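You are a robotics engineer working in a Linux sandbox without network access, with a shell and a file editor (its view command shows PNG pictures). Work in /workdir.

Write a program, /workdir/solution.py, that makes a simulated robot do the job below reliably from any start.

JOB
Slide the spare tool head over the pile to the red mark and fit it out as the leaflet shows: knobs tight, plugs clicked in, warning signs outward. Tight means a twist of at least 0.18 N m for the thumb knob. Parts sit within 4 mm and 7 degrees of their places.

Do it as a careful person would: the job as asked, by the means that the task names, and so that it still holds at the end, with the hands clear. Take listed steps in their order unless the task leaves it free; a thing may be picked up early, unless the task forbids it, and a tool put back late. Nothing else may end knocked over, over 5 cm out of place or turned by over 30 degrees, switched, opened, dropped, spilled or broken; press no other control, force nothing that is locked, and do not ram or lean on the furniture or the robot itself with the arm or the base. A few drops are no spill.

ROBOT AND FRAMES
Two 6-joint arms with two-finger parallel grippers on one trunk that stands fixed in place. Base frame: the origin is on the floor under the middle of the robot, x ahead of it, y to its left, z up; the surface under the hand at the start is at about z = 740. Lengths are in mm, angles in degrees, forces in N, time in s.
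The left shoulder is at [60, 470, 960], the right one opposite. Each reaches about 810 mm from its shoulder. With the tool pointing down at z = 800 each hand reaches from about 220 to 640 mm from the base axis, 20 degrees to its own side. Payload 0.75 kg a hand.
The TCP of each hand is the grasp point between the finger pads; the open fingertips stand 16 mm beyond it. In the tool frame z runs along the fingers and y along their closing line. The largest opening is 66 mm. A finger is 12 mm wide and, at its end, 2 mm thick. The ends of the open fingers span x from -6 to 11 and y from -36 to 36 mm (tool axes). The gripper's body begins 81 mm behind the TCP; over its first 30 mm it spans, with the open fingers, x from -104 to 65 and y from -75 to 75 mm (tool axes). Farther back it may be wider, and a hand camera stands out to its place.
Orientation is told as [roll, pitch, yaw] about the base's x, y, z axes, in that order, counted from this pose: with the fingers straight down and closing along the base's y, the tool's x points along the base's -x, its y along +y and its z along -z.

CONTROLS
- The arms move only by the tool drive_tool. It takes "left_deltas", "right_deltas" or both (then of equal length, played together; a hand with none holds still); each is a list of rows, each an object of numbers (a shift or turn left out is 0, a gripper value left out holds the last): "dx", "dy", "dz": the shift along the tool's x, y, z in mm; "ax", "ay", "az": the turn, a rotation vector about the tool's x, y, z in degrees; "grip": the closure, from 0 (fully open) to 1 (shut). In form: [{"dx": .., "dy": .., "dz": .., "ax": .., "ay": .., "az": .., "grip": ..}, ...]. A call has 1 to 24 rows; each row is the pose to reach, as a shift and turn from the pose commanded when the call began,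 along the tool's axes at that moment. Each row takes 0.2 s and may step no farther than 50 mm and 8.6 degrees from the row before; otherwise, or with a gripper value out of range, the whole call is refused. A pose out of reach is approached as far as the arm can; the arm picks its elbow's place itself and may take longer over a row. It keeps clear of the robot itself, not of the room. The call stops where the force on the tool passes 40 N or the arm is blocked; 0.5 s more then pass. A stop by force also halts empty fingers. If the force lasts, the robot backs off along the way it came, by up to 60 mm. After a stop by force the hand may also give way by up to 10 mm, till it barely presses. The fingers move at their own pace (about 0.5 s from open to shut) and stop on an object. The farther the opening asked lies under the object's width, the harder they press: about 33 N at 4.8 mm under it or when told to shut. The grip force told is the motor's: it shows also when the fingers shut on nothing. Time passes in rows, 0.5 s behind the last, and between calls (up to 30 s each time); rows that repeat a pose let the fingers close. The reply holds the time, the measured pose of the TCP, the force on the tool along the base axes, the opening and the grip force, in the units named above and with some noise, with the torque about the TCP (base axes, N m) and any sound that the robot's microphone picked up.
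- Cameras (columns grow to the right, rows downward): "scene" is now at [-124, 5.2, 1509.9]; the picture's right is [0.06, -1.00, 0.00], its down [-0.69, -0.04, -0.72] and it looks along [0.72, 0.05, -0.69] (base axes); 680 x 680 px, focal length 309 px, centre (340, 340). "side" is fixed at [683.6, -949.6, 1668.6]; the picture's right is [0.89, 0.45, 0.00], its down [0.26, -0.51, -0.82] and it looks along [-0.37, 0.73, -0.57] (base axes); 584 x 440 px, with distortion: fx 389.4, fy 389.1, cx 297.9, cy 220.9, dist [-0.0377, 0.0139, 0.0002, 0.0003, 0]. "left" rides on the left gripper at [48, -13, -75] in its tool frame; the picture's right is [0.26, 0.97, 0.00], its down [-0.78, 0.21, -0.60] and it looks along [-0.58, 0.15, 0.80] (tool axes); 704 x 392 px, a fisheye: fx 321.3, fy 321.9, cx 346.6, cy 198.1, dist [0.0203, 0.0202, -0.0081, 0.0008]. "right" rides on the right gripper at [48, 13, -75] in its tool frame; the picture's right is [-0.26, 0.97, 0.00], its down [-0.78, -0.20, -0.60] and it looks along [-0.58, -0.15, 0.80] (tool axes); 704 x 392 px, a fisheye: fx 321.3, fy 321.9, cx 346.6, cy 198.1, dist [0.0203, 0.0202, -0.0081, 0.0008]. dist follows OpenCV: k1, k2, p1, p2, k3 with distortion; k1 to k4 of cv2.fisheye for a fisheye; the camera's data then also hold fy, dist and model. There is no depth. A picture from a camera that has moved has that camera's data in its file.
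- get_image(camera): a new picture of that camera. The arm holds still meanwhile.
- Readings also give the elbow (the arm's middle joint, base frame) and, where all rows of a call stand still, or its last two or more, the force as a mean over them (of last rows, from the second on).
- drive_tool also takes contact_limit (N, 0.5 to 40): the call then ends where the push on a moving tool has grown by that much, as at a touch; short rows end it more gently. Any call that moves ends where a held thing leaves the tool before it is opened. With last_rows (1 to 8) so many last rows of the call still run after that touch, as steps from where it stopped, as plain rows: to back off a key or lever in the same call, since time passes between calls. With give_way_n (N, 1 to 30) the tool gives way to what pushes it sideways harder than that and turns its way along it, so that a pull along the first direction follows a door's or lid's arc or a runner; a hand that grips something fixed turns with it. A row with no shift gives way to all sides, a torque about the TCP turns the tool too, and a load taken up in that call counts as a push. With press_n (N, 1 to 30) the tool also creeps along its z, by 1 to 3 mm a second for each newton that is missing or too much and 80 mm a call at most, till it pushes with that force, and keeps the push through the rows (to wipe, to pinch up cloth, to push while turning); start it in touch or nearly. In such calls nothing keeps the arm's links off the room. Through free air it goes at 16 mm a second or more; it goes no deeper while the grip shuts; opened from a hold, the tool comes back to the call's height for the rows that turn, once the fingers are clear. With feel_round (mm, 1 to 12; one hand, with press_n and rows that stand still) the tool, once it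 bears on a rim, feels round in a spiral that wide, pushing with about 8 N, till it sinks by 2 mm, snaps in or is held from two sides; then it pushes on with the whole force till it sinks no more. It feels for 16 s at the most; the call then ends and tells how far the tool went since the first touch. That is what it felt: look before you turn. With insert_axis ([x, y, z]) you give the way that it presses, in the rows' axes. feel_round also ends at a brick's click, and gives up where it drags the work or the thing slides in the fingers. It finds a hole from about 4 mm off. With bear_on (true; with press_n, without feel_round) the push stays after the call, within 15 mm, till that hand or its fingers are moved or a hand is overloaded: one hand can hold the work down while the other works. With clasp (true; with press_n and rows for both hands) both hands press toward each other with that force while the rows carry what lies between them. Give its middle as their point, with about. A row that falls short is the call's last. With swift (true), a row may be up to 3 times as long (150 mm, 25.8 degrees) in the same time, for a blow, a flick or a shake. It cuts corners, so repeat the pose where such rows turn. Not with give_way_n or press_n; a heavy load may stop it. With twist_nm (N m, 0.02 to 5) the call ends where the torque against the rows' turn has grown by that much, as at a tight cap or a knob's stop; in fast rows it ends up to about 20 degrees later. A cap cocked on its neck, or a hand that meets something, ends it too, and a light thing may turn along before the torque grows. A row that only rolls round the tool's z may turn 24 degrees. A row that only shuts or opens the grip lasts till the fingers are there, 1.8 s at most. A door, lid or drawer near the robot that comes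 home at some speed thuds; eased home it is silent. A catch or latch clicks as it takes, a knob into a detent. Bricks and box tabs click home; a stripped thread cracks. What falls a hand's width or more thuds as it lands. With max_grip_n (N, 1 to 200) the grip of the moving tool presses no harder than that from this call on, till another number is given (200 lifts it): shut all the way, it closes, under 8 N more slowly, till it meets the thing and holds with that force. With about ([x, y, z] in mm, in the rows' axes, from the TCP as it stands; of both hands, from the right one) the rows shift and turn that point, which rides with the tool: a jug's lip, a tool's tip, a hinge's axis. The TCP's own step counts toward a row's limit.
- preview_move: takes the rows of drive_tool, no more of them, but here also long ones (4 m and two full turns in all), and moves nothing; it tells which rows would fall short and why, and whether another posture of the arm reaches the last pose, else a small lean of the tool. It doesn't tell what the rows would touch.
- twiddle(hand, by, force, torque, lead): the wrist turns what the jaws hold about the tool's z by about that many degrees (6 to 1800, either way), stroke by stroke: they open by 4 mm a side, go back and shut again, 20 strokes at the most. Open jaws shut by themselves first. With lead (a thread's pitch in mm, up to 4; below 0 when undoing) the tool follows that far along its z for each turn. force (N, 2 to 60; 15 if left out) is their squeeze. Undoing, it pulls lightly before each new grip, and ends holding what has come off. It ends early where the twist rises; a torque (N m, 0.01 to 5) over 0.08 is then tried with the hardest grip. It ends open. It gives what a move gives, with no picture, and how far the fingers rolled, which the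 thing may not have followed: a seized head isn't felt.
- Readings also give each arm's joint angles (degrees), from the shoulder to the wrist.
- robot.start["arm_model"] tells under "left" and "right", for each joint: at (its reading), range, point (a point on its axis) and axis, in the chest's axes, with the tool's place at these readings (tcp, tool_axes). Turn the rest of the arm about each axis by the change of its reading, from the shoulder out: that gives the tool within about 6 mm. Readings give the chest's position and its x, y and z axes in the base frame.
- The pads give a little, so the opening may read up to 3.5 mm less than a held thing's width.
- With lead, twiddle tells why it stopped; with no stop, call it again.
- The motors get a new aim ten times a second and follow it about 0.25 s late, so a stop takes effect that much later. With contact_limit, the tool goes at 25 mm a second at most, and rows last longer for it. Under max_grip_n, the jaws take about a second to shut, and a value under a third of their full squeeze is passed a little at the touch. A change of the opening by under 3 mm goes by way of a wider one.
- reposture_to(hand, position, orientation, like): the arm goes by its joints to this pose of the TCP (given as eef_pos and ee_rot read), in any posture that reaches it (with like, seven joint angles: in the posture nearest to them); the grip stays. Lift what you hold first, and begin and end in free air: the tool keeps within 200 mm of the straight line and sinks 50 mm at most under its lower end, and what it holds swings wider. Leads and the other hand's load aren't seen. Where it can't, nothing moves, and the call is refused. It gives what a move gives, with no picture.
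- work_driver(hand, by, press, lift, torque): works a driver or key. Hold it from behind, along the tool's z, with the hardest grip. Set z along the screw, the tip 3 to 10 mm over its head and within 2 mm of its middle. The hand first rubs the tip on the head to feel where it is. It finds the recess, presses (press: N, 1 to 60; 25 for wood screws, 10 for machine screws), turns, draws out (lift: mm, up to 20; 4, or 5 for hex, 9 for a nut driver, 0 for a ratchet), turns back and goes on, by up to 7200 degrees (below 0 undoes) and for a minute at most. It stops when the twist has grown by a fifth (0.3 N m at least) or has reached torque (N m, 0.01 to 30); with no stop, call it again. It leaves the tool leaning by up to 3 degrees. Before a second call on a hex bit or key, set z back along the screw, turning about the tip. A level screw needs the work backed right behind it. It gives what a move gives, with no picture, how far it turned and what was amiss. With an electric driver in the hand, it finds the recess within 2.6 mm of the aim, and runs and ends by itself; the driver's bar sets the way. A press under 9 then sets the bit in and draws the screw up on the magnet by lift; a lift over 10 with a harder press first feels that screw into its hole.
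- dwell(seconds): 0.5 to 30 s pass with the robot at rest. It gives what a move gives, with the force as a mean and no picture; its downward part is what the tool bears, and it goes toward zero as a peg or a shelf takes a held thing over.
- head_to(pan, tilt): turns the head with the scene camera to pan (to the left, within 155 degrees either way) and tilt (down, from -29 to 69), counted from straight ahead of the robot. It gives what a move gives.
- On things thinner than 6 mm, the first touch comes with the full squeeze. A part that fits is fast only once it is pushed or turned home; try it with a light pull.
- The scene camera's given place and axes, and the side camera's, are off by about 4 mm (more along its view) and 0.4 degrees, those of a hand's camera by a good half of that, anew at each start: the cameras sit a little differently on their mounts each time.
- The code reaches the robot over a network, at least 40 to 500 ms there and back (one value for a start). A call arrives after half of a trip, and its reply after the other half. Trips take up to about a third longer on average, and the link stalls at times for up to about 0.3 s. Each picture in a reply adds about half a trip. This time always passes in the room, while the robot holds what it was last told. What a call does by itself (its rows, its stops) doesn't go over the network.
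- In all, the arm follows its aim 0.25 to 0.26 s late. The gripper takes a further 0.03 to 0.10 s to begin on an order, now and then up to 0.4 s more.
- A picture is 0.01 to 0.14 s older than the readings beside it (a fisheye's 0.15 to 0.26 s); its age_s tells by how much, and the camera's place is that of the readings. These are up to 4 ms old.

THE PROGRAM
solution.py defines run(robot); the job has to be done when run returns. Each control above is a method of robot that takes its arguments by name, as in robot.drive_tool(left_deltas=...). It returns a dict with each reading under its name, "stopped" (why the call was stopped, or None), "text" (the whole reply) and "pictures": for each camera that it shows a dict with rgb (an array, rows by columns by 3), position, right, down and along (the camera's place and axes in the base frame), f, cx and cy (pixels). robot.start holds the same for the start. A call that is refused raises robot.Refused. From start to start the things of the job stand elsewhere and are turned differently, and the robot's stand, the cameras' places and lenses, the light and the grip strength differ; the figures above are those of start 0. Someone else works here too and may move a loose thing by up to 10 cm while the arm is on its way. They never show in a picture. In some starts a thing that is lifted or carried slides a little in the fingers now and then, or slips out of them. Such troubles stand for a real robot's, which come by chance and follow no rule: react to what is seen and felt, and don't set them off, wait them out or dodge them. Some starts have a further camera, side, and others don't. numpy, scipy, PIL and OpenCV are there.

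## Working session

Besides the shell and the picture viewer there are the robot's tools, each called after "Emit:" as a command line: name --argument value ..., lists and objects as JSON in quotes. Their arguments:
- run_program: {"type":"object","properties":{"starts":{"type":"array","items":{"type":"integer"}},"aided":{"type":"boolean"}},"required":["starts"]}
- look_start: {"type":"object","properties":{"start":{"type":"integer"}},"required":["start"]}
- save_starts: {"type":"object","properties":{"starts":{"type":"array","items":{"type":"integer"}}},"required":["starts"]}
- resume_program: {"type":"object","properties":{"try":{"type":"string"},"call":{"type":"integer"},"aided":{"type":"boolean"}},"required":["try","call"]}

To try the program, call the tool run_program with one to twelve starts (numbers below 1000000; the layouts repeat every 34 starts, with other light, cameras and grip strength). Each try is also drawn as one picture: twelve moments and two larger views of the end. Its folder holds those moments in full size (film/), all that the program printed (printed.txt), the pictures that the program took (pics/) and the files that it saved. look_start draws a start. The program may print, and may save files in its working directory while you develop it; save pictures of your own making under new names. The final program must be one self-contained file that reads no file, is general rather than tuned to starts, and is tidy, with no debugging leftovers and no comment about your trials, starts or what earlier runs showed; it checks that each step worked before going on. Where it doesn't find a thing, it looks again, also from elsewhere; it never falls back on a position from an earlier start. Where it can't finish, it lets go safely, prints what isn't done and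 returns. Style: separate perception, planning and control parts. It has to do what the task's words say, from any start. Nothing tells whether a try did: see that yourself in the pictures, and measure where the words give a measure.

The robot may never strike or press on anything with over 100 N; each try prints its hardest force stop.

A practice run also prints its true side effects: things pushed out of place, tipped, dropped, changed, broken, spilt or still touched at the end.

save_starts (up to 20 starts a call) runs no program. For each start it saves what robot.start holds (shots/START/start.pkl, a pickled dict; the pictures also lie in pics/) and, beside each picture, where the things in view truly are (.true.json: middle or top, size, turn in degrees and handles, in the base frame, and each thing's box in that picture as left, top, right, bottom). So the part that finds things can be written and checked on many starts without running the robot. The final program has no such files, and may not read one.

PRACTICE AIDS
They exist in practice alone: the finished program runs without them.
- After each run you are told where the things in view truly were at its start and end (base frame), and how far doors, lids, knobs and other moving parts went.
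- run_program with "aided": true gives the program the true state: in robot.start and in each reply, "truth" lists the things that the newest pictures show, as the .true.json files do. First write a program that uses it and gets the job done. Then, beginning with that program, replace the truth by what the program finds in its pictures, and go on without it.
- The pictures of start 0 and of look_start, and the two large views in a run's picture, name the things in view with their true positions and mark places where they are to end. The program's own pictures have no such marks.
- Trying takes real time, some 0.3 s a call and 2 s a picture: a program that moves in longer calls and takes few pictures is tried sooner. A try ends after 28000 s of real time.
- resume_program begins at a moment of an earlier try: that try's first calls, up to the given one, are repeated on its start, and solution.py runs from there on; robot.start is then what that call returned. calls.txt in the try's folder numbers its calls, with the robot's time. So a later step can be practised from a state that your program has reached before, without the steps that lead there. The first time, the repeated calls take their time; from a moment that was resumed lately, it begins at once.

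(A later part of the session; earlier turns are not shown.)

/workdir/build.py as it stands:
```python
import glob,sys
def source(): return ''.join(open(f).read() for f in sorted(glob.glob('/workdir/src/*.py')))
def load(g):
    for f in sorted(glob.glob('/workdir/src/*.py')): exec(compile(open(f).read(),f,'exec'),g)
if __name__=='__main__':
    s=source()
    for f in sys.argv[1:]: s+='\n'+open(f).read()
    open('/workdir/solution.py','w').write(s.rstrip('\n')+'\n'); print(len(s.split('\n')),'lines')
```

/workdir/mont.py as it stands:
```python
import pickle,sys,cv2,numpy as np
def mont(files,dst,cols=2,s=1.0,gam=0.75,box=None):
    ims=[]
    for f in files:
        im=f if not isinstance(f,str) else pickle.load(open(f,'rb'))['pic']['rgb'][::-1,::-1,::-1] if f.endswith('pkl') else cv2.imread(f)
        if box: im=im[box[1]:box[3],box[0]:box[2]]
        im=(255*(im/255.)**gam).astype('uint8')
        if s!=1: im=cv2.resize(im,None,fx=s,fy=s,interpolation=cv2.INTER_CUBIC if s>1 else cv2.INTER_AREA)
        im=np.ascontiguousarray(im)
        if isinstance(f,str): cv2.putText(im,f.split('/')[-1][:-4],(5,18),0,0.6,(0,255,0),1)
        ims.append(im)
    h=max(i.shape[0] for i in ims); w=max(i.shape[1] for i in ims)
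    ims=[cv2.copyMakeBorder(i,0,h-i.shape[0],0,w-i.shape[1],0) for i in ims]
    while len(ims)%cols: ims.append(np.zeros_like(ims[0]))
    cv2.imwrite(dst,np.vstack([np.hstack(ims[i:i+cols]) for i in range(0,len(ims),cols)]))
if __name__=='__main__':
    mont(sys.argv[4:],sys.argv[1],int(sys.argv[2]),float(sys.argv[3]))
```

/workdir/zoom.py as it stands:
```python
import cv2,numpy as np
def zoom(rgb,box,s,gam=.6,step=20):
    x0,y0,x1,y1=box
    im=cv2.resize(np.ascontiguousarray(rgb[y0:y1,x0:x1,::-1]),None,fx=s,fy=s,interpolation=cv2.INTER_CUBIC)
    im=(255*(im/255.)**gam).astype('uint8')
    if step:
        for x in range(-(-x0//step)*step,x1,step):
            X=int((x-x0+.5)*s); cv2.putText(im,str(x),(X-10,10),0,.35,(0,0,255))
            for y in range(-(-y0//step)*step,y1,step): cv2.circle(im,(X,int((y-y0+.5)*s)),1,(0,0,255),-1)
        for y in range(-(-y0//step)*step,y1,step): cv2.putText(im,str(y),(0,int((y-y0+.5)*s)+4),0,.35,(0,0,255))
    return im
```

View /workdir/runs/054_start32/film.png

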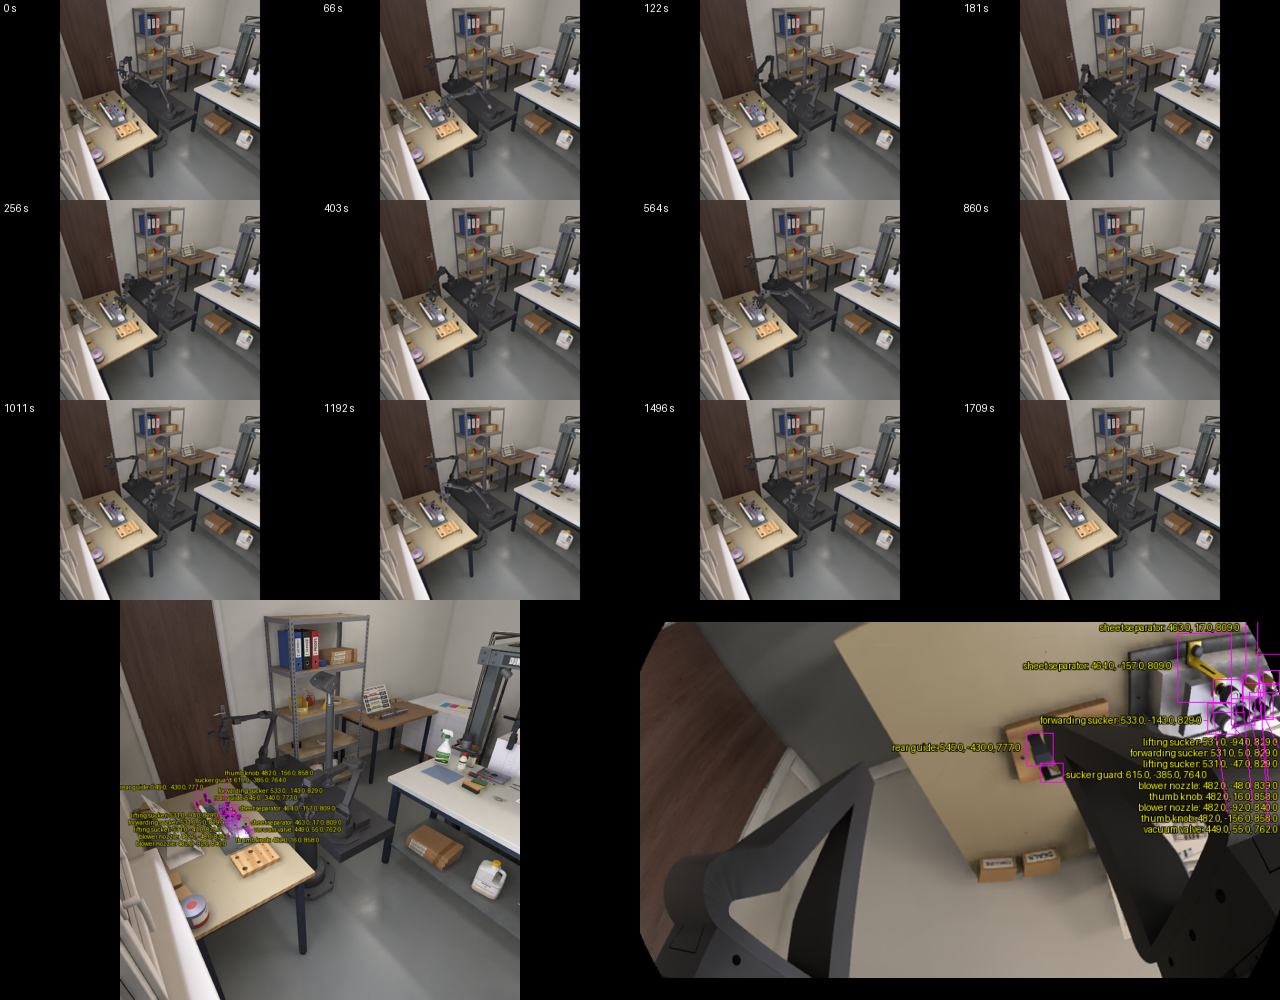

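```bash
cd /workdir; ls runs/054_start32 | head; ls runs/054_start32/pics | wc -l; ls runs/054_start32/pics | tail -5; tail -5 runs/054_start32/calls.txt | cut -c1-300; cat dev.py; cat src/46_search*
```

```text
calls.txt
film
film.png
pics
printed.txt
solution.py
414
871_left.png
880_left.json
880_left.png
884_right.json
884_right.png
821 1698.3 s drive_tool
822 1699.7 s drive_tool
823 1704.0 s drive_tool
824 1704.1 s get_image
825 1709.1 s drive_tool
import build,pickle,os,sys,time,glob,json
build.load(globals())
from zoom import zoom
from mont import mont
np.set_printoptions(suppress=True,precision=2,linewidth=170)
R0=np.diag([-1.,1,-1])
def cap(f):
    d=pickle.load(open(f,'rb')); v=View(d['pic']); v.state=d['state']; v.side=d['side']; v.truth=d.get('truth'); v.width=v.state[v.side+'_width']
    v.rtool=pose(v.state[v.side+'_eef_pos'],Rotation.from_euler('xyz',v.state[v.side+'_ee_rot'],degrees=True).as_matrix()@R0)
    v.mount=inverse(v.rtool)@v.read_pose; v.name=os.path.basename(f)[:-4]
    return v
def overlay(v,sets,box=(0,0,704,392),s=2,gam=.7,flip=True,step=0):
    box=[int(b) for b in box]; box=[max(box[0],0),max(box[1],0),min(box[2],704),min(box[3],392)]
    im=zoom(v.rgb,box,s,gam,step)
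    for P,c in zip(sets,[(0,255,0),(255,0,255),(0,0,255),(255,255,0),(0,255,255)]*9):
        for u in (v.project(P) if P.shape[-1]==3 else P): cv2.circle(im,tuple(((u-box[:2]+.5)*s*16-8).astype(int)),int(12 if s<3 else 16 if s<5 else 28),c,-1,cv2.LINE_AA,4)
    return np.ascontiguousarray(im[::-1,::-1]) if flip else im
def around(v,P,m=15):
    u=v.project(P); return (*(u.min(0)-m),*(u.max(0)+m))
def sheet(ims,dst='v/a.png',cols=2): mont(ims,dst,cols,1,1)
def load(f):
    d=pickle.load(open(f,'rb')); P=d['pose']
    v=View(dict(rgb=d['rgb'],f=d['focal'][0],fy=d['focal'][1],cx=d['centre'][0],cy=d['centre'][1],dist=d['warp'],right=P[:3,0],down=P[:3,1],along=P[:3,2],position=P[:3,3]),d['width']); v.mount=d['mount']; v.d=d; v.name=os.path.basename(f)[:-4]; return v
def caps(run,pat=''): return [load(f) for f in sorted(glob.glob(f'runs/{run}*/cap/*{pat}*.pkl'))]
BYNAME={k.name:k for k in KINDS}
def show(run,nums,s=1,cols=2,box=None,head=-40,dst='v/a.png',fix=True):
    ims=[]
    for v in caps(run):
        if int(v.name[:3]) not in nums: continue
        sets=[np.zeros((0,3))]*2
        th=[(BYNAME[v.d['kind']].body,v.d['where'])] if 'kind' in v.d else []
        if fix: sets=[visible_edges(v,[(HEAD,pose((0,head,0)))],v.fingers()+th)[0],visible_edges(v,[(FRAME,np.eye(4)),(RACKS,np.eye(4))],v.fingers()+th+[(HEAD,pose((0,head,0)))])[0]]
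        if th: sets.append(visible_edges(v,th,v.fingers())[0])
        im=overlay(v,sets,box or (0,0,704,392),s=s); cv2.putText(im,v.name,(5,18),0,.6,(0,255,255),2); ims.append(im)
    sheet(ims,dst,cols)


# =============================================================================
# Perception: finding the fixture, the leaflet and the parts
# =============================================================================

def red_spots(view):
    """The middles of the largest red patches, as pixels."""
    red, green, blue = np.moveaxis(view.tone, -1, 0)
    mask = (red - np.maximum(green, blue) > 0.5) & (green - blue < 0.25)
    _, _, sizes, middles = cv2.connectedComponentsWithStats(mask.astype(np.uint8))
    areas = sizes[1:, cv2.CC_STAT_AREA]
    return [middles[1 + i] for i in np.argsort(-areas)[:3] if areas[i] > 80]


def find_fixture(view, calibration, joints, yaw):
    """Start a calibration by the head's red handle, with the fixture turned by about yaw."""
    for pixel in red_spots(view):
        calibration.start_from(np.eye(4))
        view.pose = calibration.camera(joints)
        handle = view.on_level(pixel, TABLE_TOP + HANDLE[2])
        calibration.start_from(pose(HANDLE) @ inverse(pose(handle, rot_z(yaw))))
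        view.pose = calibration.camera(joints)
        fit = fit_camera(view, Bench(calibration.base).fixture(), [], calibration.doubt(joints))
        if fit and fit.count > 200:
            calibration.learn(joints, view.pose, fit.covariance)
            return True
    return False


def best(options):
    """Of some (score, pose), the one with the highest score."""
    return max(options, key=lambda option: option[0])


def shift_grid(reach, step):
    steps = np.arange(-reach, reach + 0.1, step)
    return np.stack(np.meshgrid(steps, steps), -1).reshape(-1, 2)


def closeness(points, point, spread):
    """1 for points right over or under a point, falling to 0 farther away."""
    return np.exp(-0.5 * (np.linalg.norm((points - point)[..., :2], axis=-1) / spread) ** 2)


class Survey:
    """Several views of the table, searched together for parts that are not known yet."""

    SPACING, LIKELY, SURE = 4.0, 0.27, 0.45
    TO_TINT = np.float32([[1 / 3, 1 / 3, 1 / 3], [1, -1, 0], [0.5, 0.5, -1]])

    def __init__(self, bench, lost=(), views=()):
        """lost: the parts to be found anew, as last believed. The search is closest about the first."""
        self.bench, self.views = bench, []
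        self.ground, self.lost = bench.ground(self.SPACING), lost
        self.odds = 1 + 5 * closeness(self.ground, lost[0].middle, 120) if lost else 1.0
        for view in views:
            self.add(view)

    def add(self, view):
        view.depth = depth_image(view, self.bench.things(*self.lost) + view.fingers())
        table = self.ground[::5, ::5].reshape(-1, 3)
        pixels, weights = self._see(view, table[(table[:, 2] == 0) & (table[:, 0] < 150)])
        if (weights > 0).sum() > 10:
            view.table_tone = np.median(sample(view.tone, pixels[weights > 0]), 0)
            view.thrift()
            self.views.append(view)

    @staticmethod
    def _see(view, points):
        """The points' pixels, and how well the view shows each: from 0 to 1."""
        pixels, distance = view.project(points), np.linalg.norm(points - view.eye, axis=-1)
        free = view.shows(pixels, 6) & (sample(view.depth, pixels)[..., 0] > distance - 3)
        return pixels, free * ((560 - distance) / 250).clip(0, 1)

    def spots(self, kind, height, broad=False):
        """Points at a height over the ground at which the views agree on a patch of the kind's colour."""
        points, total, weight = self.ground + height * UP, 0.0, 0.3
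        surround, blur = ((181, 181), 4.5) if broad else ((61, 61), 1.0)
        for view in self.views:
            pixels, weights = self._see(view, points)
            tint = (view.tone - view.table_tone) @ self.TO_TINT.T
            likeness = np.exp(-0.5 * (((tint - kind.tint[0]) / kind.tint[1]) ** 2).sum(2)).astype(np.float32)
            patch = cv2.GaussianBlur(likeness, (0, 0), 2.5) - 0.8 * cv2.blur(likeness, surround)
            total, weight = total + weights * sample(patch, pixels)[..., 0], weight + weights
        score = cv2.GaussianBlur(total / weight, (0, 0), blur) * self.odds
        peaks = (score == cv2.dilate(score, np.ones((9, 9)))) & (score > 0.05)
        return points[peaks][np.argsort(-score[peaks])]

    def _agreement(self, thing, shifts, blur, most):
        """For each shift of a body, the weight of its edges that the best views bear out; and that of all they show."""
        outline = apply(thing[1], thing[0].corners[::max(1, len(thing[0].corners) // 12)])
        total, weight = np.zeros(len(shifts)), 0.0
        for view in sorted(self.views, key=lambda view: -self._see(view, outline)[1].sum())[:most]:
            points, tangents = visible_edges(view, [thing])
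            weights = self._see(view, points)[1] if len(points) else np.zeros(0)
            if weights.any():
                points, tangents, weights = (array[weights > 0] for array in (points, tangents, weights))
                pixels, normals = edge_normals(view, points, tangents)
                flow = np.stack([view.project(points + axis) - pixels for axis in np.eye(3)[:2]])
                total += edge_agreement(view, pixels + np.tensordot(shifts, flow, 1), normals, blur) @ weights
                weight += weights.sum()
        return total, weight

    def match(self, thing, reach, step, blur, most=5):
        """Shift a body over the table to where its edges agree best with the views: (score, pose)."""
        shifts = shift_grid(reach, step)
        total, weight = self._agreement(thing, shifts, blur, most)
        return total.max() / (weight + 60), shifted(thing[1], (*shifts[total.argmax()], 0))

    def lacks(self, thing):
        """Whether the views show a thing's place well, and do not show it there."""
        total, weight = self._agreement(thing, shift_grid(3, 1), 1.2, 5)
        return weight > 70 and total.max() < 0.22 * weight

    def standing(self, kind, spot):
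        """The best pose of a part that stands with its bulk near a spot: (score, pose)."""
        def turned(where, yaw):
            where = nudged(where, vec(0, 0, 0, 0, 0, yaw), apply(where, kind.bulk))
            return kind.body, shifted(where, self.bench.depth(kind, where) * UP)

        where = pose(spot - kind.bulk)
        if kind.round:
            return self.match((kind.body, self.match((kind.body, where), 10, 2, 1.5)[1]), 2, 0.5, 0.8)
        _, where = best(self.match(turned(where, yaw), 14, 2, 2.0, 3) for yaw in range(0, 360, 15))
        _, where = best(self.match(turned(where, yaw), 3, 1, 1.2) for yaw in (-10, -5, 0, 5, 10))
        return best(self.match(turned(where, yaw), 1.5, 0.5, 0.8) for yaw in (-2, 0, 2))

    def lying(self, kind, rest, spot):
        """The best pose of a part that has fallen, maybe across an edge, with its bulk near a spot: (score, pose)."""
        def resting(where, yaw):
            flat = pose(rotation=rot_z(heading(where[:3, :3] @ rest[0, :3]) + yaw)) @ rest
            flat = shifted(flat, apply(where, kind.bulk) - apply(flat, kind.bulk))
            return kind.body, self.bench.settled(kind, flat, 45)

        def above_ground(where):
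            skin = apply(where, kind.skin)
            return (self.bench.grounded(skin) - skin)[:, 2].max() < 2

        where = shifted(rest, spot - apply(rest, kind.bulk))
        rough = [self.match(resting(where, yaw), 20, 2, 2.0, 3) for yaw in range(0, 360, 15)]
        score, where = best(self.match(resting(where, yaw), 6, 1, 1.2) for yaw in (-10, -5, 0, 5, 10)
                            for _, where in sorted(rough, key=lambda option: -option[0])[:4])
        for size in (2, 2, 1) if score > self.LIKELY / 2 else ():
            for twist in np.diag([0, 0, 1, 2, 2, 2])[2:]:
                others = [nudged(where, k * twist, apply(where, kind.bulk)) for k in (-size, size)]
                score, where = best(self.match((kind.body, other), 1.5 * size, 0.5 * size, 0.4 + 0.4 * size)
                                    for other in [where, *filter(above_ground, others)])
        return score, self.bench.settled(kind, where, 0)

    def signs(self, where):
        """How much the views speak for, or against, the guard's signs being where this pose has them."""
        evidence = 0.0
        for view in self.views:
            facing = unit(where[:3, 3] - view.eye) @ where[:3, 0]
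            patches = [self._see(view, apply(where, points)) for points in (SIGNS, MARGIN)]
            if facing > 0 and all(weights.any() for _, weights in patches):
                sign, bare = (np.average(sample(view.tone, pixels).mean(1), weights=weights)
                              for pixels, weights in patches)
                evidence += facing * patches[0][1].mean() * (sign - bare - 0.3)
        return evidence

    def signs_shown(self, where):
        """The guard's pose, turned over if the views show its signs to be so."""
        return max(where @ GUARD_FLIPS, key=self.signs)

    def leaflet(self):
        """The leaflet's pose, behind the fixture, or None."""
        _, where = best(self.match((LEAFLET, pose((x, y, 0), rot_z(yaw))), 20, 4, 2.5, 4)
                        for x in (140, 180, 220) for y in (-140, -100, -60, -20) for yaw in range(-16, 17, 4))
        for reach, step, blur, yaws in ((8, 2, 2.0, (-3, -1.5, 0, 1.5, 3)), (2, 1, 1.0, (-1, -0.5, 0, 0.5, 1))):
            score, where = best(self.match((LEAFLET, where @ pose(rotation=rot_z(yaw))), reach, step, blur, 8)
                                for yaw in yaws)
        return where if score > 0.15 else None

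    def find(self, kind, count, known, lying=False, least=LIKELY, in_shade=False):
        """The poses of up to count parts of a kind that do not coincide with known things.

        in_shade: the lane behind the frame, where colours tell little, is searched by edges alone.
        """
        def vacant(points, things):
            return all(body.distance(apply(inverse(where), points)).min() > 3 for body, where in things)

        def chosen(bar):
            things = []
            for score, where in sorted(options, key=lambda option: -option[0]):
                if score > bar and vacant(apply(where, [kind.bulk, kind.middle]), things + others):
                    things.append((kind.body, where))
            return [where for _, where in things[:count]]

        others = [thing for thing in known if thing[0] is not RACKS]
        options = [self.match((kind.body, slot), 3, 0.5, 0.8) for slot in kind.slots if not lying]
        for rest in kind.rests[::-1] if kind.topples and self.lost else kind.rests[1:] if lying else kind.rests[:1]:
            height, fallen = apply(rest, kind.bulk)[2], rest[2, 2] < 0.9
            spots = (spot for spot in self.spots(kind, height, fallen and kind.topples) if vacant([spot], known))
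            spots = list(itertools.islice(spots, 12 if fallen else 30 if kind.round else 6))
            if in_shade and kind.round and not fallen:
                spots += [vec(x, y - TRAVEL / 2, height) for x in range(LANE_XS[0] + 20, LANE_XS[1], 20)
                          for y in range(-LANE_END, LANE_END, 20)]
            deceptive = fallen and kind is SEPARATOR        # its two ends look alike
            for spot in spots:
                if len(chosen(self.SURE + 0.2 * deceptive)) < count:
                    options.append(self.lying(kind, rest, spot) if fallen else self.standing(kind, spot))
            if deceptive and options:
                options.append(self.lying(kind, rest, apply(best(options)[1], 2 * kind.middle - kind.bulk)))
        return [self.signs_shown(where) if kind is GUARD else where for where in chosen(least)]
```

```bash
cd /workdir && ls runs/054_start32/pics/*.png | xargs -n1 basename | tr '\n' ' '; echo; grep -n get_image runs/054_start32/calls.txt | awk '{printf "%s@%s ", $1,$2}' ; cat runs/054_start32/pics/871_left.json | head -c 900; cat mont.py
```

```text
000_left.png 000_right.png 000_scene.png 000_side.png 005_left.png 008_left.png 010_left.png 013_left.png 015_left.png 018_left.png 020_left.png 023_left.png 025_left.png 028_left.png 032_left.png 036_left.png 039_left.png 041_left.png 045_right.png 048_right.png 050_right.png 053_right.png 055_right.png 058_right.png 060_right.png 063_right.png 065_right.png 068_right.png 070_right.png 073_right.png 075_right.png 080_right.png 089_right.png 092_right.png 094_right.png 102_right.png 105_right.png 107_right.png 111_right.png 116_right.png 121_right.png 125_right.png 132_right.png 136_right.png 138_right.png 143_right.png 147_right.png 151_right.png 156_right.png 158_right.png 164_right.png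 168_left.png 176_left.png 181_right.png 183_right.png 189_right.png 191_right.png 196_right.png 201_right.png 205_right.png 208_right.png 212_right.png 224_right.png 235_right.png 246_right.png 258_right.png 270_right.png 282_right.png 300_right.png 311_right.png 313_right.png 320_right.png 324_right.png 327_right.png 332_right.png 334_right.png 338_right.png 342_left.png 346_left.png 354_left.png 360_left.png 369_left.png 376_left.png 382_left.png 389_left.png 397_left.png 406_left.png 413_left.png 421_left.png 430_left.png 438_left.png 445_left.png 453_left.png 461_left.png 470_left.png 477_left.png 489_left.png 502_left.png 515_right.png 517_right.png 523_right.png 525_right.png 530_right.png 535_right.png 542_right.png 546_left.png 548_left.png 554_left.png 556_left.png 560_left.png 566_left.png 573_left.png 578_right.png 580_right.png 586_right.png 589_right.png 593_right.png 596_right.png 604_right.png 608_left.png 610_left.png 616_left.png 618_left.png 622_left.png 625_left.png 627_left.png 634_left.png 640_right.png 643_right.png 645_right.png 647_right.png 651_left.png 653_left.png 656_left.png 659_left.png 661_left.png 663_left.png 666_right.png 668_right.png 671_right.png 675_right.png 678_right.png 681_right.png 684_left.png 687_left.png 690_left.png 693_left.png 695_left.png 698_left.png 701_left.png 703_left.png 705_left.png 709_right.png 711_right.png 713_right.png 717_left.png 719_left.png 722_left.png 725_right.png 727_right.png 730_right.png 732_right.png 736_right.png 740_right.png 743_left.png 745_left.png 747_left.png 751_left.png 755_left.png 757_left.png 759_left.png 761_left.png 763_left.png 767_right.png 770_right.png 772_right.png 774_right.png 776_right.png 778_right.png 782_left.png 785_left.png 788_left.png 790_left.png 792_left.png 794_left.png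 797_right.png 799_right.png 802_right.png 807_left.png 809_left.png 811_left.png 815_right.png 817_right.png 823_right.png 825_right.png 829_right.png 834_right.png 844_right.png 848_left.png 850_left.png 857_left.png 861_left.png 864_left.png 869_left.png 871_left.png 880_left.png 884_right.png 
4:4@36.3 6:6@39.5 8:8@42.1 10:10@45.2 12:12@47.1 14:14@50.4 16:16@53.1 18:18@58.0 20:20@62.3 22:22@66.1 25:25@73.5 28:28@80.7 30:30@85.4 32:32@88.9 35:35@97.9 37:37@101.0 39:39@104.6 41:41@106.7 43:43@110.0 45:45@112.6 47:47@117.5 49:49@121.6 51:51@124.9 53:53@129.3 55:55@135.2 57:57@141.0 59:59@145.2 63:63@161.5 71:71@171.9 73:73@176.6 75:75@178.5 82:82@186.7 84:84@192.0 86:86@193.4 90:90@196.6 95:95@200.6 99:99@205.0 103:103@213.0 109:109@220.7 112:112@226.7 114:114@228.6 119:119@235.1 122:122@243.2 126:126@246.4 131:131@250.4 133:133@251.8 138:138@257.8 142:142@269.1 149:149@277.4 153:153@287.6 155:155@289.5 161:161@296.5 163:163@299.9 167:167@303.0 172:172@307.2 176:176@311.4 179:179@314.4 182:182@320.9 193:193@346.3 203:203@370.5 213:213@394.8 224:224@419.8 235:235@445.1 246:246@470.8 263:263@501.4 273:273@518.7 275:275@520.7 282:282@528.4 285:285@536.5 288:288@538.6 293:293@542.5 295:295@544.0 299:299@548.9 303:303@559.8 306:306@563.9 314:314@577.6 320:320@590.0 328:328@603.9 335:335@616.9 340:340@628.0 347:347@640.7 355:355@654.2 363:363@668.3 370:370@681.3 378:378@695.1 386:386@708.9 394:394@722.5 400:400@734.6 408:408@748.4 416:416@762.0 424:424@775.9 431:431@788.3 443:443@805.3 455:455@823.0 468:468@846.0 470:470@848.0 476:476@855.4 478:478@859.1 482:482@862.0 487:487@866.2 494:494@874.3 498:498@884.9 500:500@886.9 506:506@893.8 508:508@900.4 512:512@903.3 517:517@907.5 524:524@916.1 529:529@931.5 531:531@933.5 537:537@940.4 540:540@946.8 544:544@949.8 547:547@952.4 554:554@960.6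 558:558@969.7 560:560@971.7 566:566@978.5 568:568@983.8 572:572@986.7 575:575@989.2 577:577@990.7 584:584@1000.1 589:589@1018.2 592:592@1023.8 594:594@1027.8 596:596@1031.7 600:600@1045.6 602:602@1049.3 605:605@1056.7 607:607@1068.5 609:609@1071.6 611:611@1076.6 614:614@1092.0 616:616@1097.0 619:619@1106.3 622:622@1126.1 625:625@1134.2 628:628@1142.1 631:631@1159.0 634:634@1166.8 637:637@1174.7 639:639@1192.5 641:641@1196.6 644:644@1207.6 647:647@1216.2 649:649@1220.1 651:651@1223.8 655:655@1241.2 657:657@1247.0 659:659@1250.8 662:662@1269.0 664:664@1274.1 667:667@1281.7 670:670@1299.0 672:672@1301.9 675:675@1310.0 677:677@1327.8 680:680@1337.6 684:684@1350.2 687:687@1367.9 689:689@1372.0 691:691@1375.6 695:695@1403.3 698:698@1414.8 700:700@1419.2 702:702@1421.5 704:704@1424.8 706:706@1430.5 710:710@1447.0 713:713@1453.7 715:715@1458.8 717:717@1471.6 719:719@1475.3 721:721@1480.4 724:724@1499.3 727:727@1506.5 730:730@1513.7 732:732@1528.1 734:734@1531.8 736:736@1536.3 739:739@1555.3 741:741@1558.8 744:744@1569.0 748:748@1593.3 750:750@1596.9 752:752@1599.5 756:756@1612.5 758:758@1614.5 764:764@1621.9 766:766@1625.1 770:770@1628.2 775:775@1632.7 785:785@1644.7 789:789@1656.6 791:791@1658.6 798:798@1666.8 801:801@1674.7 804:804@1676.8 809:809@1681.0 811:811@1682.4 820:820@1693.0 824:824@1704.1 {"position": [404.6, -9.5, 906.3], "right": [0.3183, 0.9363, -0.1486], "down": [0.3121, 0.0446, 0.949], "along": [0.8951, -0.3485, -0.2781], "f": 321.3, "cx": 346.6, "cy": 198.1, "fy": 321.9, "dist": [0.0203, 0.0202, -0.0081, 0.0008], "model": "fisheye", "age_s": 0.222}import pickle,sys,cv2,numpy as np
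def mont(files,dst,cols=2,s=1.0,gam=0.75,box=None):
    ims=[]
    for f in files:
        im=f if not isinstance(f,str) else pickle.load(open(f,'rb'))['pic']['rgb'][::-1,::-1,::-1] if f.endswith('pkl') else cv2.imread(f)
        if box: im=im[box[1]:box[3],box[0]:box[2]]
        im=(255*(im/255.)**gam).astype('uint8')
        if s!=1: im=cv2.resize(im,None,fx=s,fy=s,interpolation=cv2.INTER_CUBIC if s>1 else cv2.INTER_AREA)
        im=np.ascontiguousarray(im)
        if isinstance(f,str): cv2.putText(im,f.split('/')[-1][:-4],(5,18),0,0.6,(0,255,0),1)
        ims.append(im)
    h=max(i.shape[0] for i in ims); w=max(i.shape[1] for i in ims)
    ims=[cv2.copyMakeBorder(i,0,h-i.shape[0],0,w-i.shape[1],0) for i in ims]
    while len(ims)%cols: ims.append(np.zeros_like(ims[0]))
    cv2.imwrite(dst,np.vstack([np.hstack(ims[i:i+cols]) for i in range(0,len(ims),cols)]))
if __name__=='__main__':
    mont(sys.argv[4:],sys.argv[1],int(sys.argv[2]),float(sys.argv[3]))
```

```bash
cd /workdir && cat src/44_parts_seen* src/30_bench* src/22_fixture*
```

```text
# =============================================================================
# Perception: the pose of a part that is roughly known
# =============================================================================

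def fit_thing(view, thing, screens, freedom, pivot, trials=()):
    """Fit a body's pose to the view, starting also from the likeliest of some trial twists.

    Returns the pose and its fit.
    """
    body, where = thing
    starts = [where]
    points, tangents = visible_edges(view, [thing], screens)
    if len(trials) and len(points) >= 8:
        motions = np.array([nudged(np.eye(4), twist, pivot) for twist in trials])
        turns = np.swapaxes(motions[:, :3, :3], 1, 2)
        pixels, normals = edge_normals(view, points @ turns + motions[:, None, :3, 3], tangents @ turns)
        scores = edge_agreement(view, pixels, normals, 1.2).mean(1)
        while len(starts) < 4:
            best = scores.argmax()
            starts.append(motions[best] @ where)
            scores[np.linalg.norm(pixels - pixels[best], axis=2).mean(1) < 4] = -1
    found = []
    for start in starts:
        for reaches in ((4, 3, 2), (2, 1.5, 1.5)):
            fit = fit_edges(view, *visible_edges(view, [(body, start)], screens), pivot, freedom, reaches)
            start = fit.motion @ start
        found.append((start, fit))
    merits = [fit.support * min(1.0, fit.count / 60) + 0.06 * (k == 0) for k, (_, fit) in enumerate(found)]
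    return found[int(np.argmax(merits))]


def twist_grid(*axes):
    """All sums of steps along some twists, each given as (twist of one step, steps either way)."""
    ranges = [[k * np.asarray(twist, float) for k in range(-count, count + 1)] for twist, count in axes]
    return np.array([sum(steps) for steps in itertools.product(*ranges)])


def fit_standing(view, part, screens, doubt):
    """The pose of a part that rests on something, within doubt mm of where it is believed.

    A part that stands is taken to stand square, unless it is seen to lean or to hang on an edge.
    """
    x, y, z, roll, pitch, yaw = np.eye(6)
    shifts, screens = [(x * doubt / 3, 5), (y * doubt / 3, 5)], screens + view.fingers()

    def fitted(rise, tilt, axes):
        freedom = np.diag([doubt, doubt, rise, tilt, tilt, 3.0 if part.shows_yaw else 0.01])
        trials = twist_grid(*shifts, *axes, *[(4 * yaw, 1)] * part.shows_yaw)
        return fit_thing(view, part.thing, screens, freedom, part.middle, trials)

    if not part.upright:
        return fitted(1.0, 2.0, [])
    where, fit = fitted(0.4, 0.5, [])
    if fit.support < 0.5 and part.kind.clicks:
        perched = fitted(2.0, 4.0, [(2.5 * z, 1), (5 * roll, 1), (5 * pitch, 1)])
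        if perched[1].support > fit.support + 0.12:
            return perched
    return nudged(part.pose, twist_between(part.pose, where) * (1, 1, 0, 0, 0, 1), part.pose[:3, 3]), fit


ALONG_PADS = vec(1, 0, 1, 0, 1, 0)      # the tool's twists by which a part slides or swings between the fingers


def fit_held(view, tool, body, hold, screens, free=1.0):
    """The pose in a tool's frame of a body between its fingers. free marks the twists to be fitted, if not all."""
    axes = np.kron(np.eye(2), tool[:3, :3]) * free
    freedom = axes @ np.diag([2, 0.5, 2, 2, 5, 2])
    for slide, swing in ((3, 3), (7, 9)):
        trials = twist_grid((1.2 * axes[:, 0], slide), (1.5 * axes[:, 2], slide), (3 * axes[:, 4], swing))
        where, fit = fit_thing(view, (body, tool @ hold), screens + view.fingers(), freedom, apply(tool, PINCH),
                               np.unique(trials, axis=0))
        if fit.support > 0.5:
            break
    return inverse(tool) @ where, fit


def fit_offered(view, part, tool, screens, doubt):
    """The pose of a part that the other hand holds out: within doubt mm of where it is believed, or else swung."""
    shifts, swing = np.eye(6)[:3], np.r_[0, 0, 0, tool[:3, 1]]
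    fits = []
    for axes in ([(doubt / 3 * step, 4) for step in shifts], [(2.5 * step, 4) for step in shifts] + [(4 * swing, 5)]):
        if not fits or fits[0][1].support < 0.55:
            fits.append(fit_thing(view, part.thing, screens + view.fingers(), np.diag([doubt] * 3 + [2.0] * 3),
                                  part.middle, twist_grid(*axes)))
    return fits[-1] if fits[-1][1].support > fits[0][1].support + 0.15 else fits[0]


def fit_seated(view, part, screens):
    """The pose of a part in or over its seat."""
    _, _, z, roll, _, yaw = np.eye(6)
    freedom = np.diag([0.6, 0.6, 4, 2, 2, 0.01 if part.kind.round else 3.0])
    axes = [(1.5 * z, 8)] + [(4 * yaw, 2)] * (not part.kind.round) + [(4.5 * roll, 2)] * (part.kind is GUARD)
    pivot = apply(part.pose, part.kind.tip)
    return fit_thing(view, part.thing, screens + view.fingers(), freedom, pivot, twist_grid(*axes))


def head_error(view, bench):
    """How far the head lies along its rails from where it is believed, gauged against the frame; or None."""
    things, along, errors = bench.things(), np.eye(6)[1], []
    for thing in things[:2]:
        screens = [other for other in things if other is not thing] + view.fingers()
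        where, fit = fit_thing(view, thing, screens, np.diag(0.01 + 3 * along), HANDLE, twist_grid((along, 3)))
        if fit.support < 0.5 or fit.count < 100:
            return None
        errors.append(where[1, 3] - thing[1][1, 3])
    return errors[0] - errors[1]


class Part:
    """One part, with the best belief of its pose."""

    def __init__(self, kind, where):
        self.kind, self.pose = kind, where
        self.seat = None            # the number of its place, once it is fitted
        self.fast = False           # whether it has clicked in, or been turned tight
        self.mishaps = {side: np.zeros(len(kind.grasps)) for side in SIDES}     # by hand and grasp

    @property
    def thing(self):
        return self.kind.body, self.pose

    @property
    def middle(self):
        return apply(self.pose, self.kind.middle)

    @property
    def upright(self):
        return bool(self.pose[2, 2] > 0.97)

    @property
    def shows_yaw(self):
        return bool(not self.kind.round or abs(self.pose[2, 2]) < 0.97)


class Bench:
    """What is known of the work, in the fixture's frame. A thing is a (body, pose)."""

    def __init__(self, base):
        self.base = base            # the robot's base
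        self.head = np.eye(4)
        self.leaflet = LEAFLET_ROOM, np.eye(4)
        self.parts = []

    def fixture(self):
        return [(HEAD, self.head), (FRAME, np.eye(4)), (RACKS, np.eye(4))]

    def part_things(self, *but):
        return [part.thing for part in self.parts if part not in but]

    def things(self, *but):
        return self.fixture() + self.part_things(*but)

    def grounded(self, points):
        """The points, moved onto what a loose part can rest on there: the table, the racks and the like."""
        points = points * (1, 1, 0)
        for body, where in self.fixture():
            for corners in body.hull_corners[:2]:
                low, high = apply(where, [corners.min(0), corners.max(0)])
                points[((points > low) & (points < high))[..., :2].all(-1) & (points[..., 2] < high[2]), 2] = high[2]
        return points

    def depth(self, kind, where):
        """How far a part's foot is under the ground about it, as in a hole or a slot."""
        skin = apply(where, kind.skin)
        foot = skin[skin[:, 2] < skin[:, 2].min() + 0.2].mean(0, keepdims=True)
        return (self.grounded(foot) - foot)[0, 2]

    def settled(self, kind, where, steepest):
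        """The pose, lowered and tilted by up to some angle, at which a part rests on the ground."""
        skin, ahead = apply(where, kind.skin), heading(where[:3, 2])
        centre = skin.mean(0)
        tilts = [0 * UP]
        if np.ptp(self.grounded(skin)[:, 2]) > 0:
            tilts += [angle * rot_z(ahead + aside)[:, 0]
                      for angle in range(5, steepest + 1, 5) for aside in range(0, 360, 45)]
        points = (skin - centre) @ Rotation.from_rotvec(tilts, degrees=True).as_matrix().swapaxes(1, 2) + centre
        lifts = (self.grounded(points) - points)[..., 2].max(1)
        least = (lifts + 0.03 * np.linalg.norm(tilts, axis=1)).argmin()
        return nudged(where, np.r_[lifts[least] * UP, tilts[least]], centre)

    def ground(self, spacing):
        x, y = np.meshgrid(np.arange(*TABLE_XS, spacing), np.arange(*TABLE_YS, spacing), indexing="ij")
        return self.grounded(np.stack([x, y, 0.0 * x], -1))

    def move_head(self, distance):
        """The head has moved along its rails, and the fitted parts with it."""
        self.head = shifted(self.head, (0, distance, 0))
        for part in self.parts:
            if part.seat is not None:
                part.pose = shifted(part.pose, (0, distance, 0))

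    @property
    def head_miss(self):
        """What the head has to move along y to stand at the mark."""
        return -TRAVEL - self.head[1, 3]

    def seat(self, kind, number):
        return self.head @ kind.seats[number]

    def loose(self, kind):
        return [part for part in self.parts if part.kind is kind and part.seat is None]

    def slack(self, kinds):
        """The parts of these kinds that are in their seats, but have still to be turned or pressed home."""
        return [part for part in self.parts
                if part.kind in kinds and part.kind.bite and part.seat is not None and not part.fast]

    def missing(self, kind):
        return len(kind.seats) - sum(part.kind is kind for part in self.parts)

    def free_seats(self, kind):
        taken = [part.seat for part in self.parts if part.kind is kind]
        return [number for number in range(len(kind.seats)) if number not in taken]


# The fixture, about the table point under the head. The frame and the racks are
# given about the head's first place, with x ahead and y to the left.
TRAVEL = 40.0                   # of the head, toward -y, from its first place to the mark
PLATE_TOP, CARRIAGE_TOP, STUD_TOP = 100.0, 111.9, 115.0
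HANDLE = vec(46, 30, 138)


def make_head():
    head = Body(4.0)
    head.box((-70, 15.9), (-140, 140), (86, PLATE_TOP))
    head.box((16, 78.8), (-54.9, 54.9), (86, CARRIAGE_TOP), edges=False)
    head.rectangle((16, 78.8), (-54.9, 54.9), CARRIAGE_TOP).circle(46, -30, CARRIAGE_TOP, 4.3)
    head.lines([(70.3, 4, 114.6), (84.8, 0, 114.6), (70.3, -4, 114.6)], True)
    head.lathe([(7, CARRIAGE_TOP, "steel"), (7, 122.2, "steel"), (10.1, 122.2, "red"), (11.9, 126.3, "red"),
                (11.9, 147.6, "red"), (8.9, 152.2, "red")], *HANDLE[:2])
    for side in (1, -1):
        for x, y, radius in ((-8, 74, 13.4), (-10, 24, 10.4), (-58, 22, 4.3)):
            head.circle(x, side * y, PLATE_TOP, radius)
        head.rectangle((-20.9, -11.1), (side * 112.1, side * 133.9), PLATE_TOP)
        head.lathe([(2.4, PLATE_TOP, "steel"), (2.4, STUD_TOP, "steel")], -58.1, side * 86)
        clip = [(-36 + x, side * y) for x, y in ((-7.4, 38.2), (-2.8, 38.2), (-2.8, 46.3), (2.8, 46.3),
                                                 (2.8, 38.2), (7.4, 38.2), (7.4, 50.9), (-7.4, 50.9))]
        for a, b in ((0, 2), (3, 5), (7, 3), (2, 6)):
            head.box(*zip(clip[a], clip[b]), (PLATE_TOP, 113.9), edges=False)
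        for z in (PLATE_TOP, 113.9):
            head.lines([(*corner, z) for corner in clip], True)
        for corner in clip:
            head.lines([(*corner, PLATE_TOP), (*corner, 113.9)])
    return head


def make_frame():
    frame, middle = Body(9.0), -TRAVEL / 2

    def across(half):
        return middle - half, middle + half

    frame.box((-89.5, 95.5), across(204), (0, 9.8))
    frame.box((-64.9, 50.6), across(170), (9.8, 45.6))
    frame.box((78.3, 100.3), across(198.1), (108, 112.6))
    for side in (1, -1):
        frame.box((18.8, 99.3), (middle + side * 182.7, middle + side * 197.3), (9.8, 107.2))
    for x in (31, 62):
        frame.box((x - 5, x + 5), across(182), (91, 101), edges=False)
    frame.step = 4.0
    return frame.lines([(99.5, 9 - TRAVEL, 112.8), (83.3, -TRAVEL, 112.8), (99.5, -9 - TRAVEL, 112.8)])


def make_racks():
    racks = Body(9.0)
    racks.box((-20, 100), (-440.2, -270.2), (0, 15.5))
    racks.box((-130.2, 89.4), (230.2, 400.4), (0, 27.7))
    return racks


HEAD, FRAME, RACKS = make_head(), make_frame(), make_racks()

# The leaflet leans back on a prop. Till it has been seen, the hands keep out of all its room.
LEAFLET = Body(9.0).hull(vec(*[(x, y, z) for y in (-210, 210) for x, z in ((0, 0), (132, 265), (136, 0))]))
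LEAFLET.lines([(0, -210, 0), (0, 210, 0), (132, 210, 265), (132, -210, 265)], True)
LEAFLET_ROOM = Body(10.0).hull(vec(*[(x, y, z) for y in (-370, 190)
                                     for x, z in ((110, 0), (240, 270), (430, 270), (430, 0))]))

LANE_XS, LANE_END, RACKS_END = (95, 185), 225, 462      # the lane behind the frame; ends count from its middle
TABLE_XS, TABLE_YS = (-240, 300), (-570, 555)       # the part of the table that is searched

# In the base frame: the robot's trunk, and the table's height.
TRUNK = Body(10.0).box((-200, 125), (-650, 650), (840, 925), edges=False)
TRUNK.box((-200, 200), (-160, 160), (0, 880), edges=False)
TABLE_TOP = 740.0
```

```bash
cd /workdir && cat > pv.py <<'E'
import sys,glob,cv2,numpy as np
from mont import mont
run=sys.argv[1]; ims=[]
for n in sys.argv[2:]:
    f=glob.glob(f'runs/{run}/pics/{int(n):03d}_*.png')[0]
    im=np.ascontiguousarray(cv2.imread(f)[::-1,::-1]); cv2.putText(im,f.split('/')[-1][:-4],(5,18),0,.6,(0,255,255),2); ims.append(im)
mont(ims,'v/a.png',2,1,.75)
E
python pv.py 054_start32 634 640 643 645 647 651
```

```text
(no output)
```

View /workdir/v/a.png

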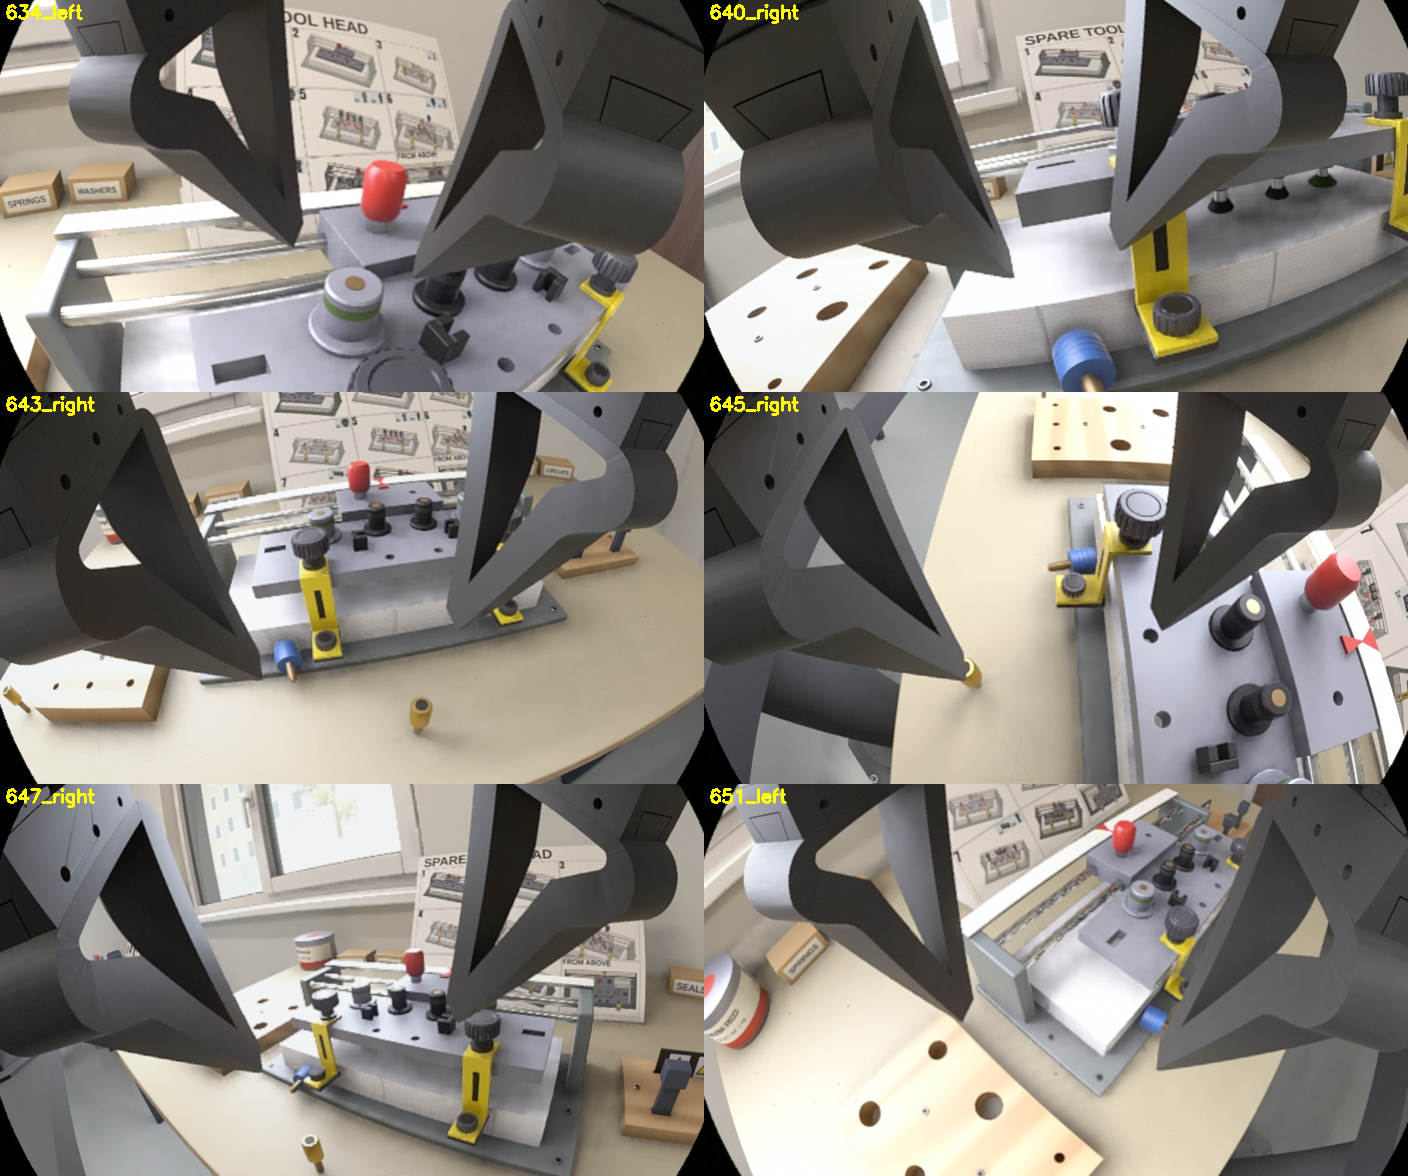

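```bash
cd /workdir && ls runs/054_start33/pics/*.png | xargs -n1 basename | tr '\n' ' ' | cut -c1400-; grep -v "drive_tool$\|get_image$" runs/054_start33/calls.txt | head -20
```

```text
.png 546_left.png 549_left.png 553_left.png 558_left.png 560_left.png 568_left.png 571_left.png 573_left.png 578_left.png 580_left.png 584_left.png 588_left.png 595_left.png 598_left.png 602_left.png 604_left.png 609_left.png 612_left.png 616_left.png 621_left.png 628_left.png 631_left.png 634_left.png 640_left.png 642_left.png 646_left.png 651_left.png 659_left.png 663_left.png 665_left.png 670_left.png 673_left.png 677_left.png 681_left.png 692_left.png 695_left.png 705_left.png 709_left.png 712_left.png 714_left.png 716_left.png 719_left.png 722_left.png 730_left.png 732_left.png 745_left.png 747_left.png 749_left.png 752_left.png 761_left.png 764_left.png 
1 24.1 s reposture_to
2 26.0 s reposture_to
673 1147.2 s reposture_to
```

View /workdir/runs/054_start33/film.png

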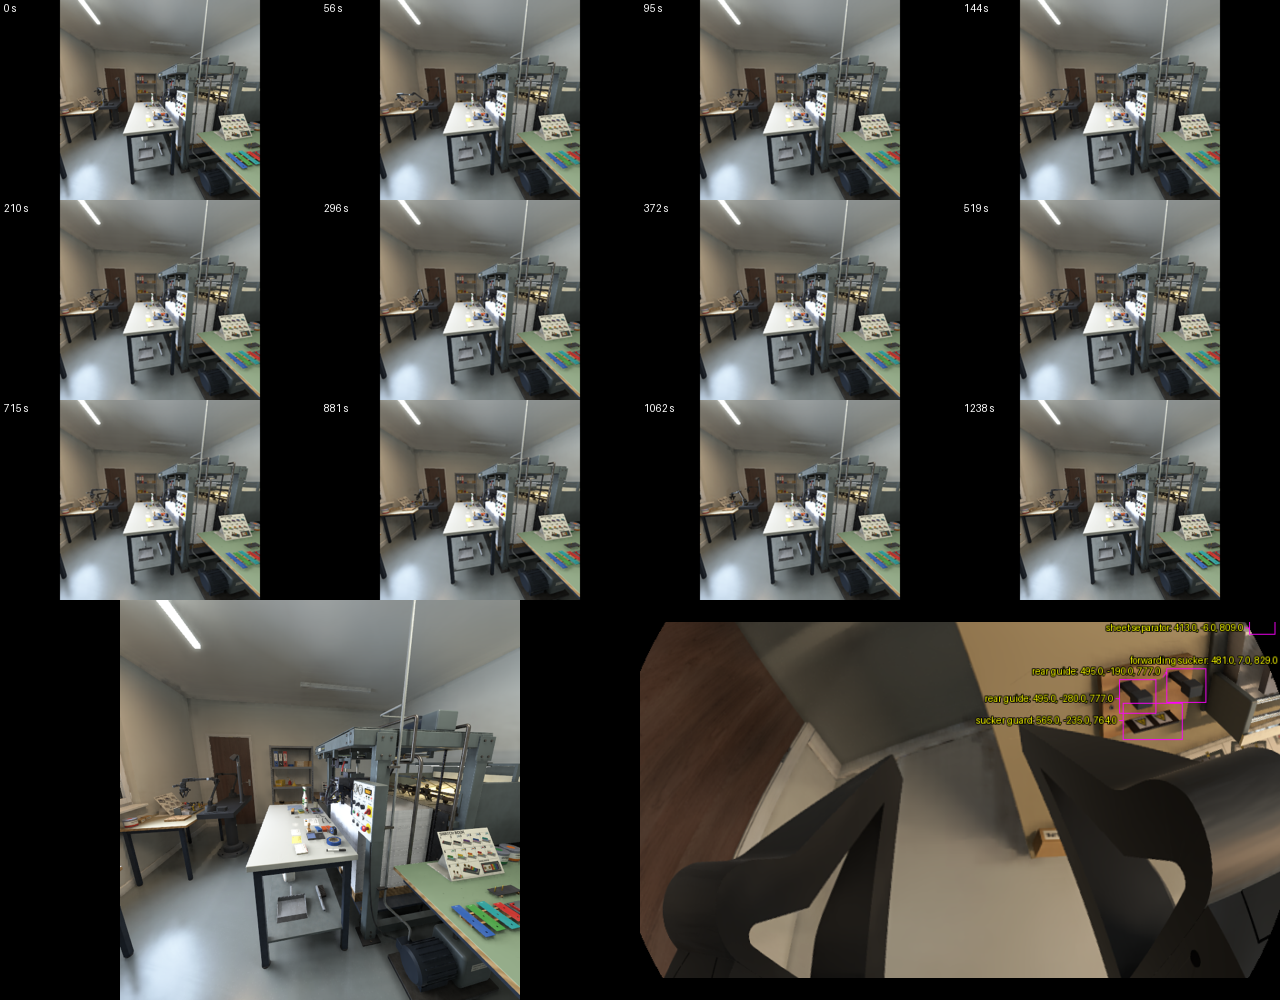

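```bash
cd /workdir && python pv.py 054_start33 692 705 709 719 722 730 732 745
```

```text
(no output)
```

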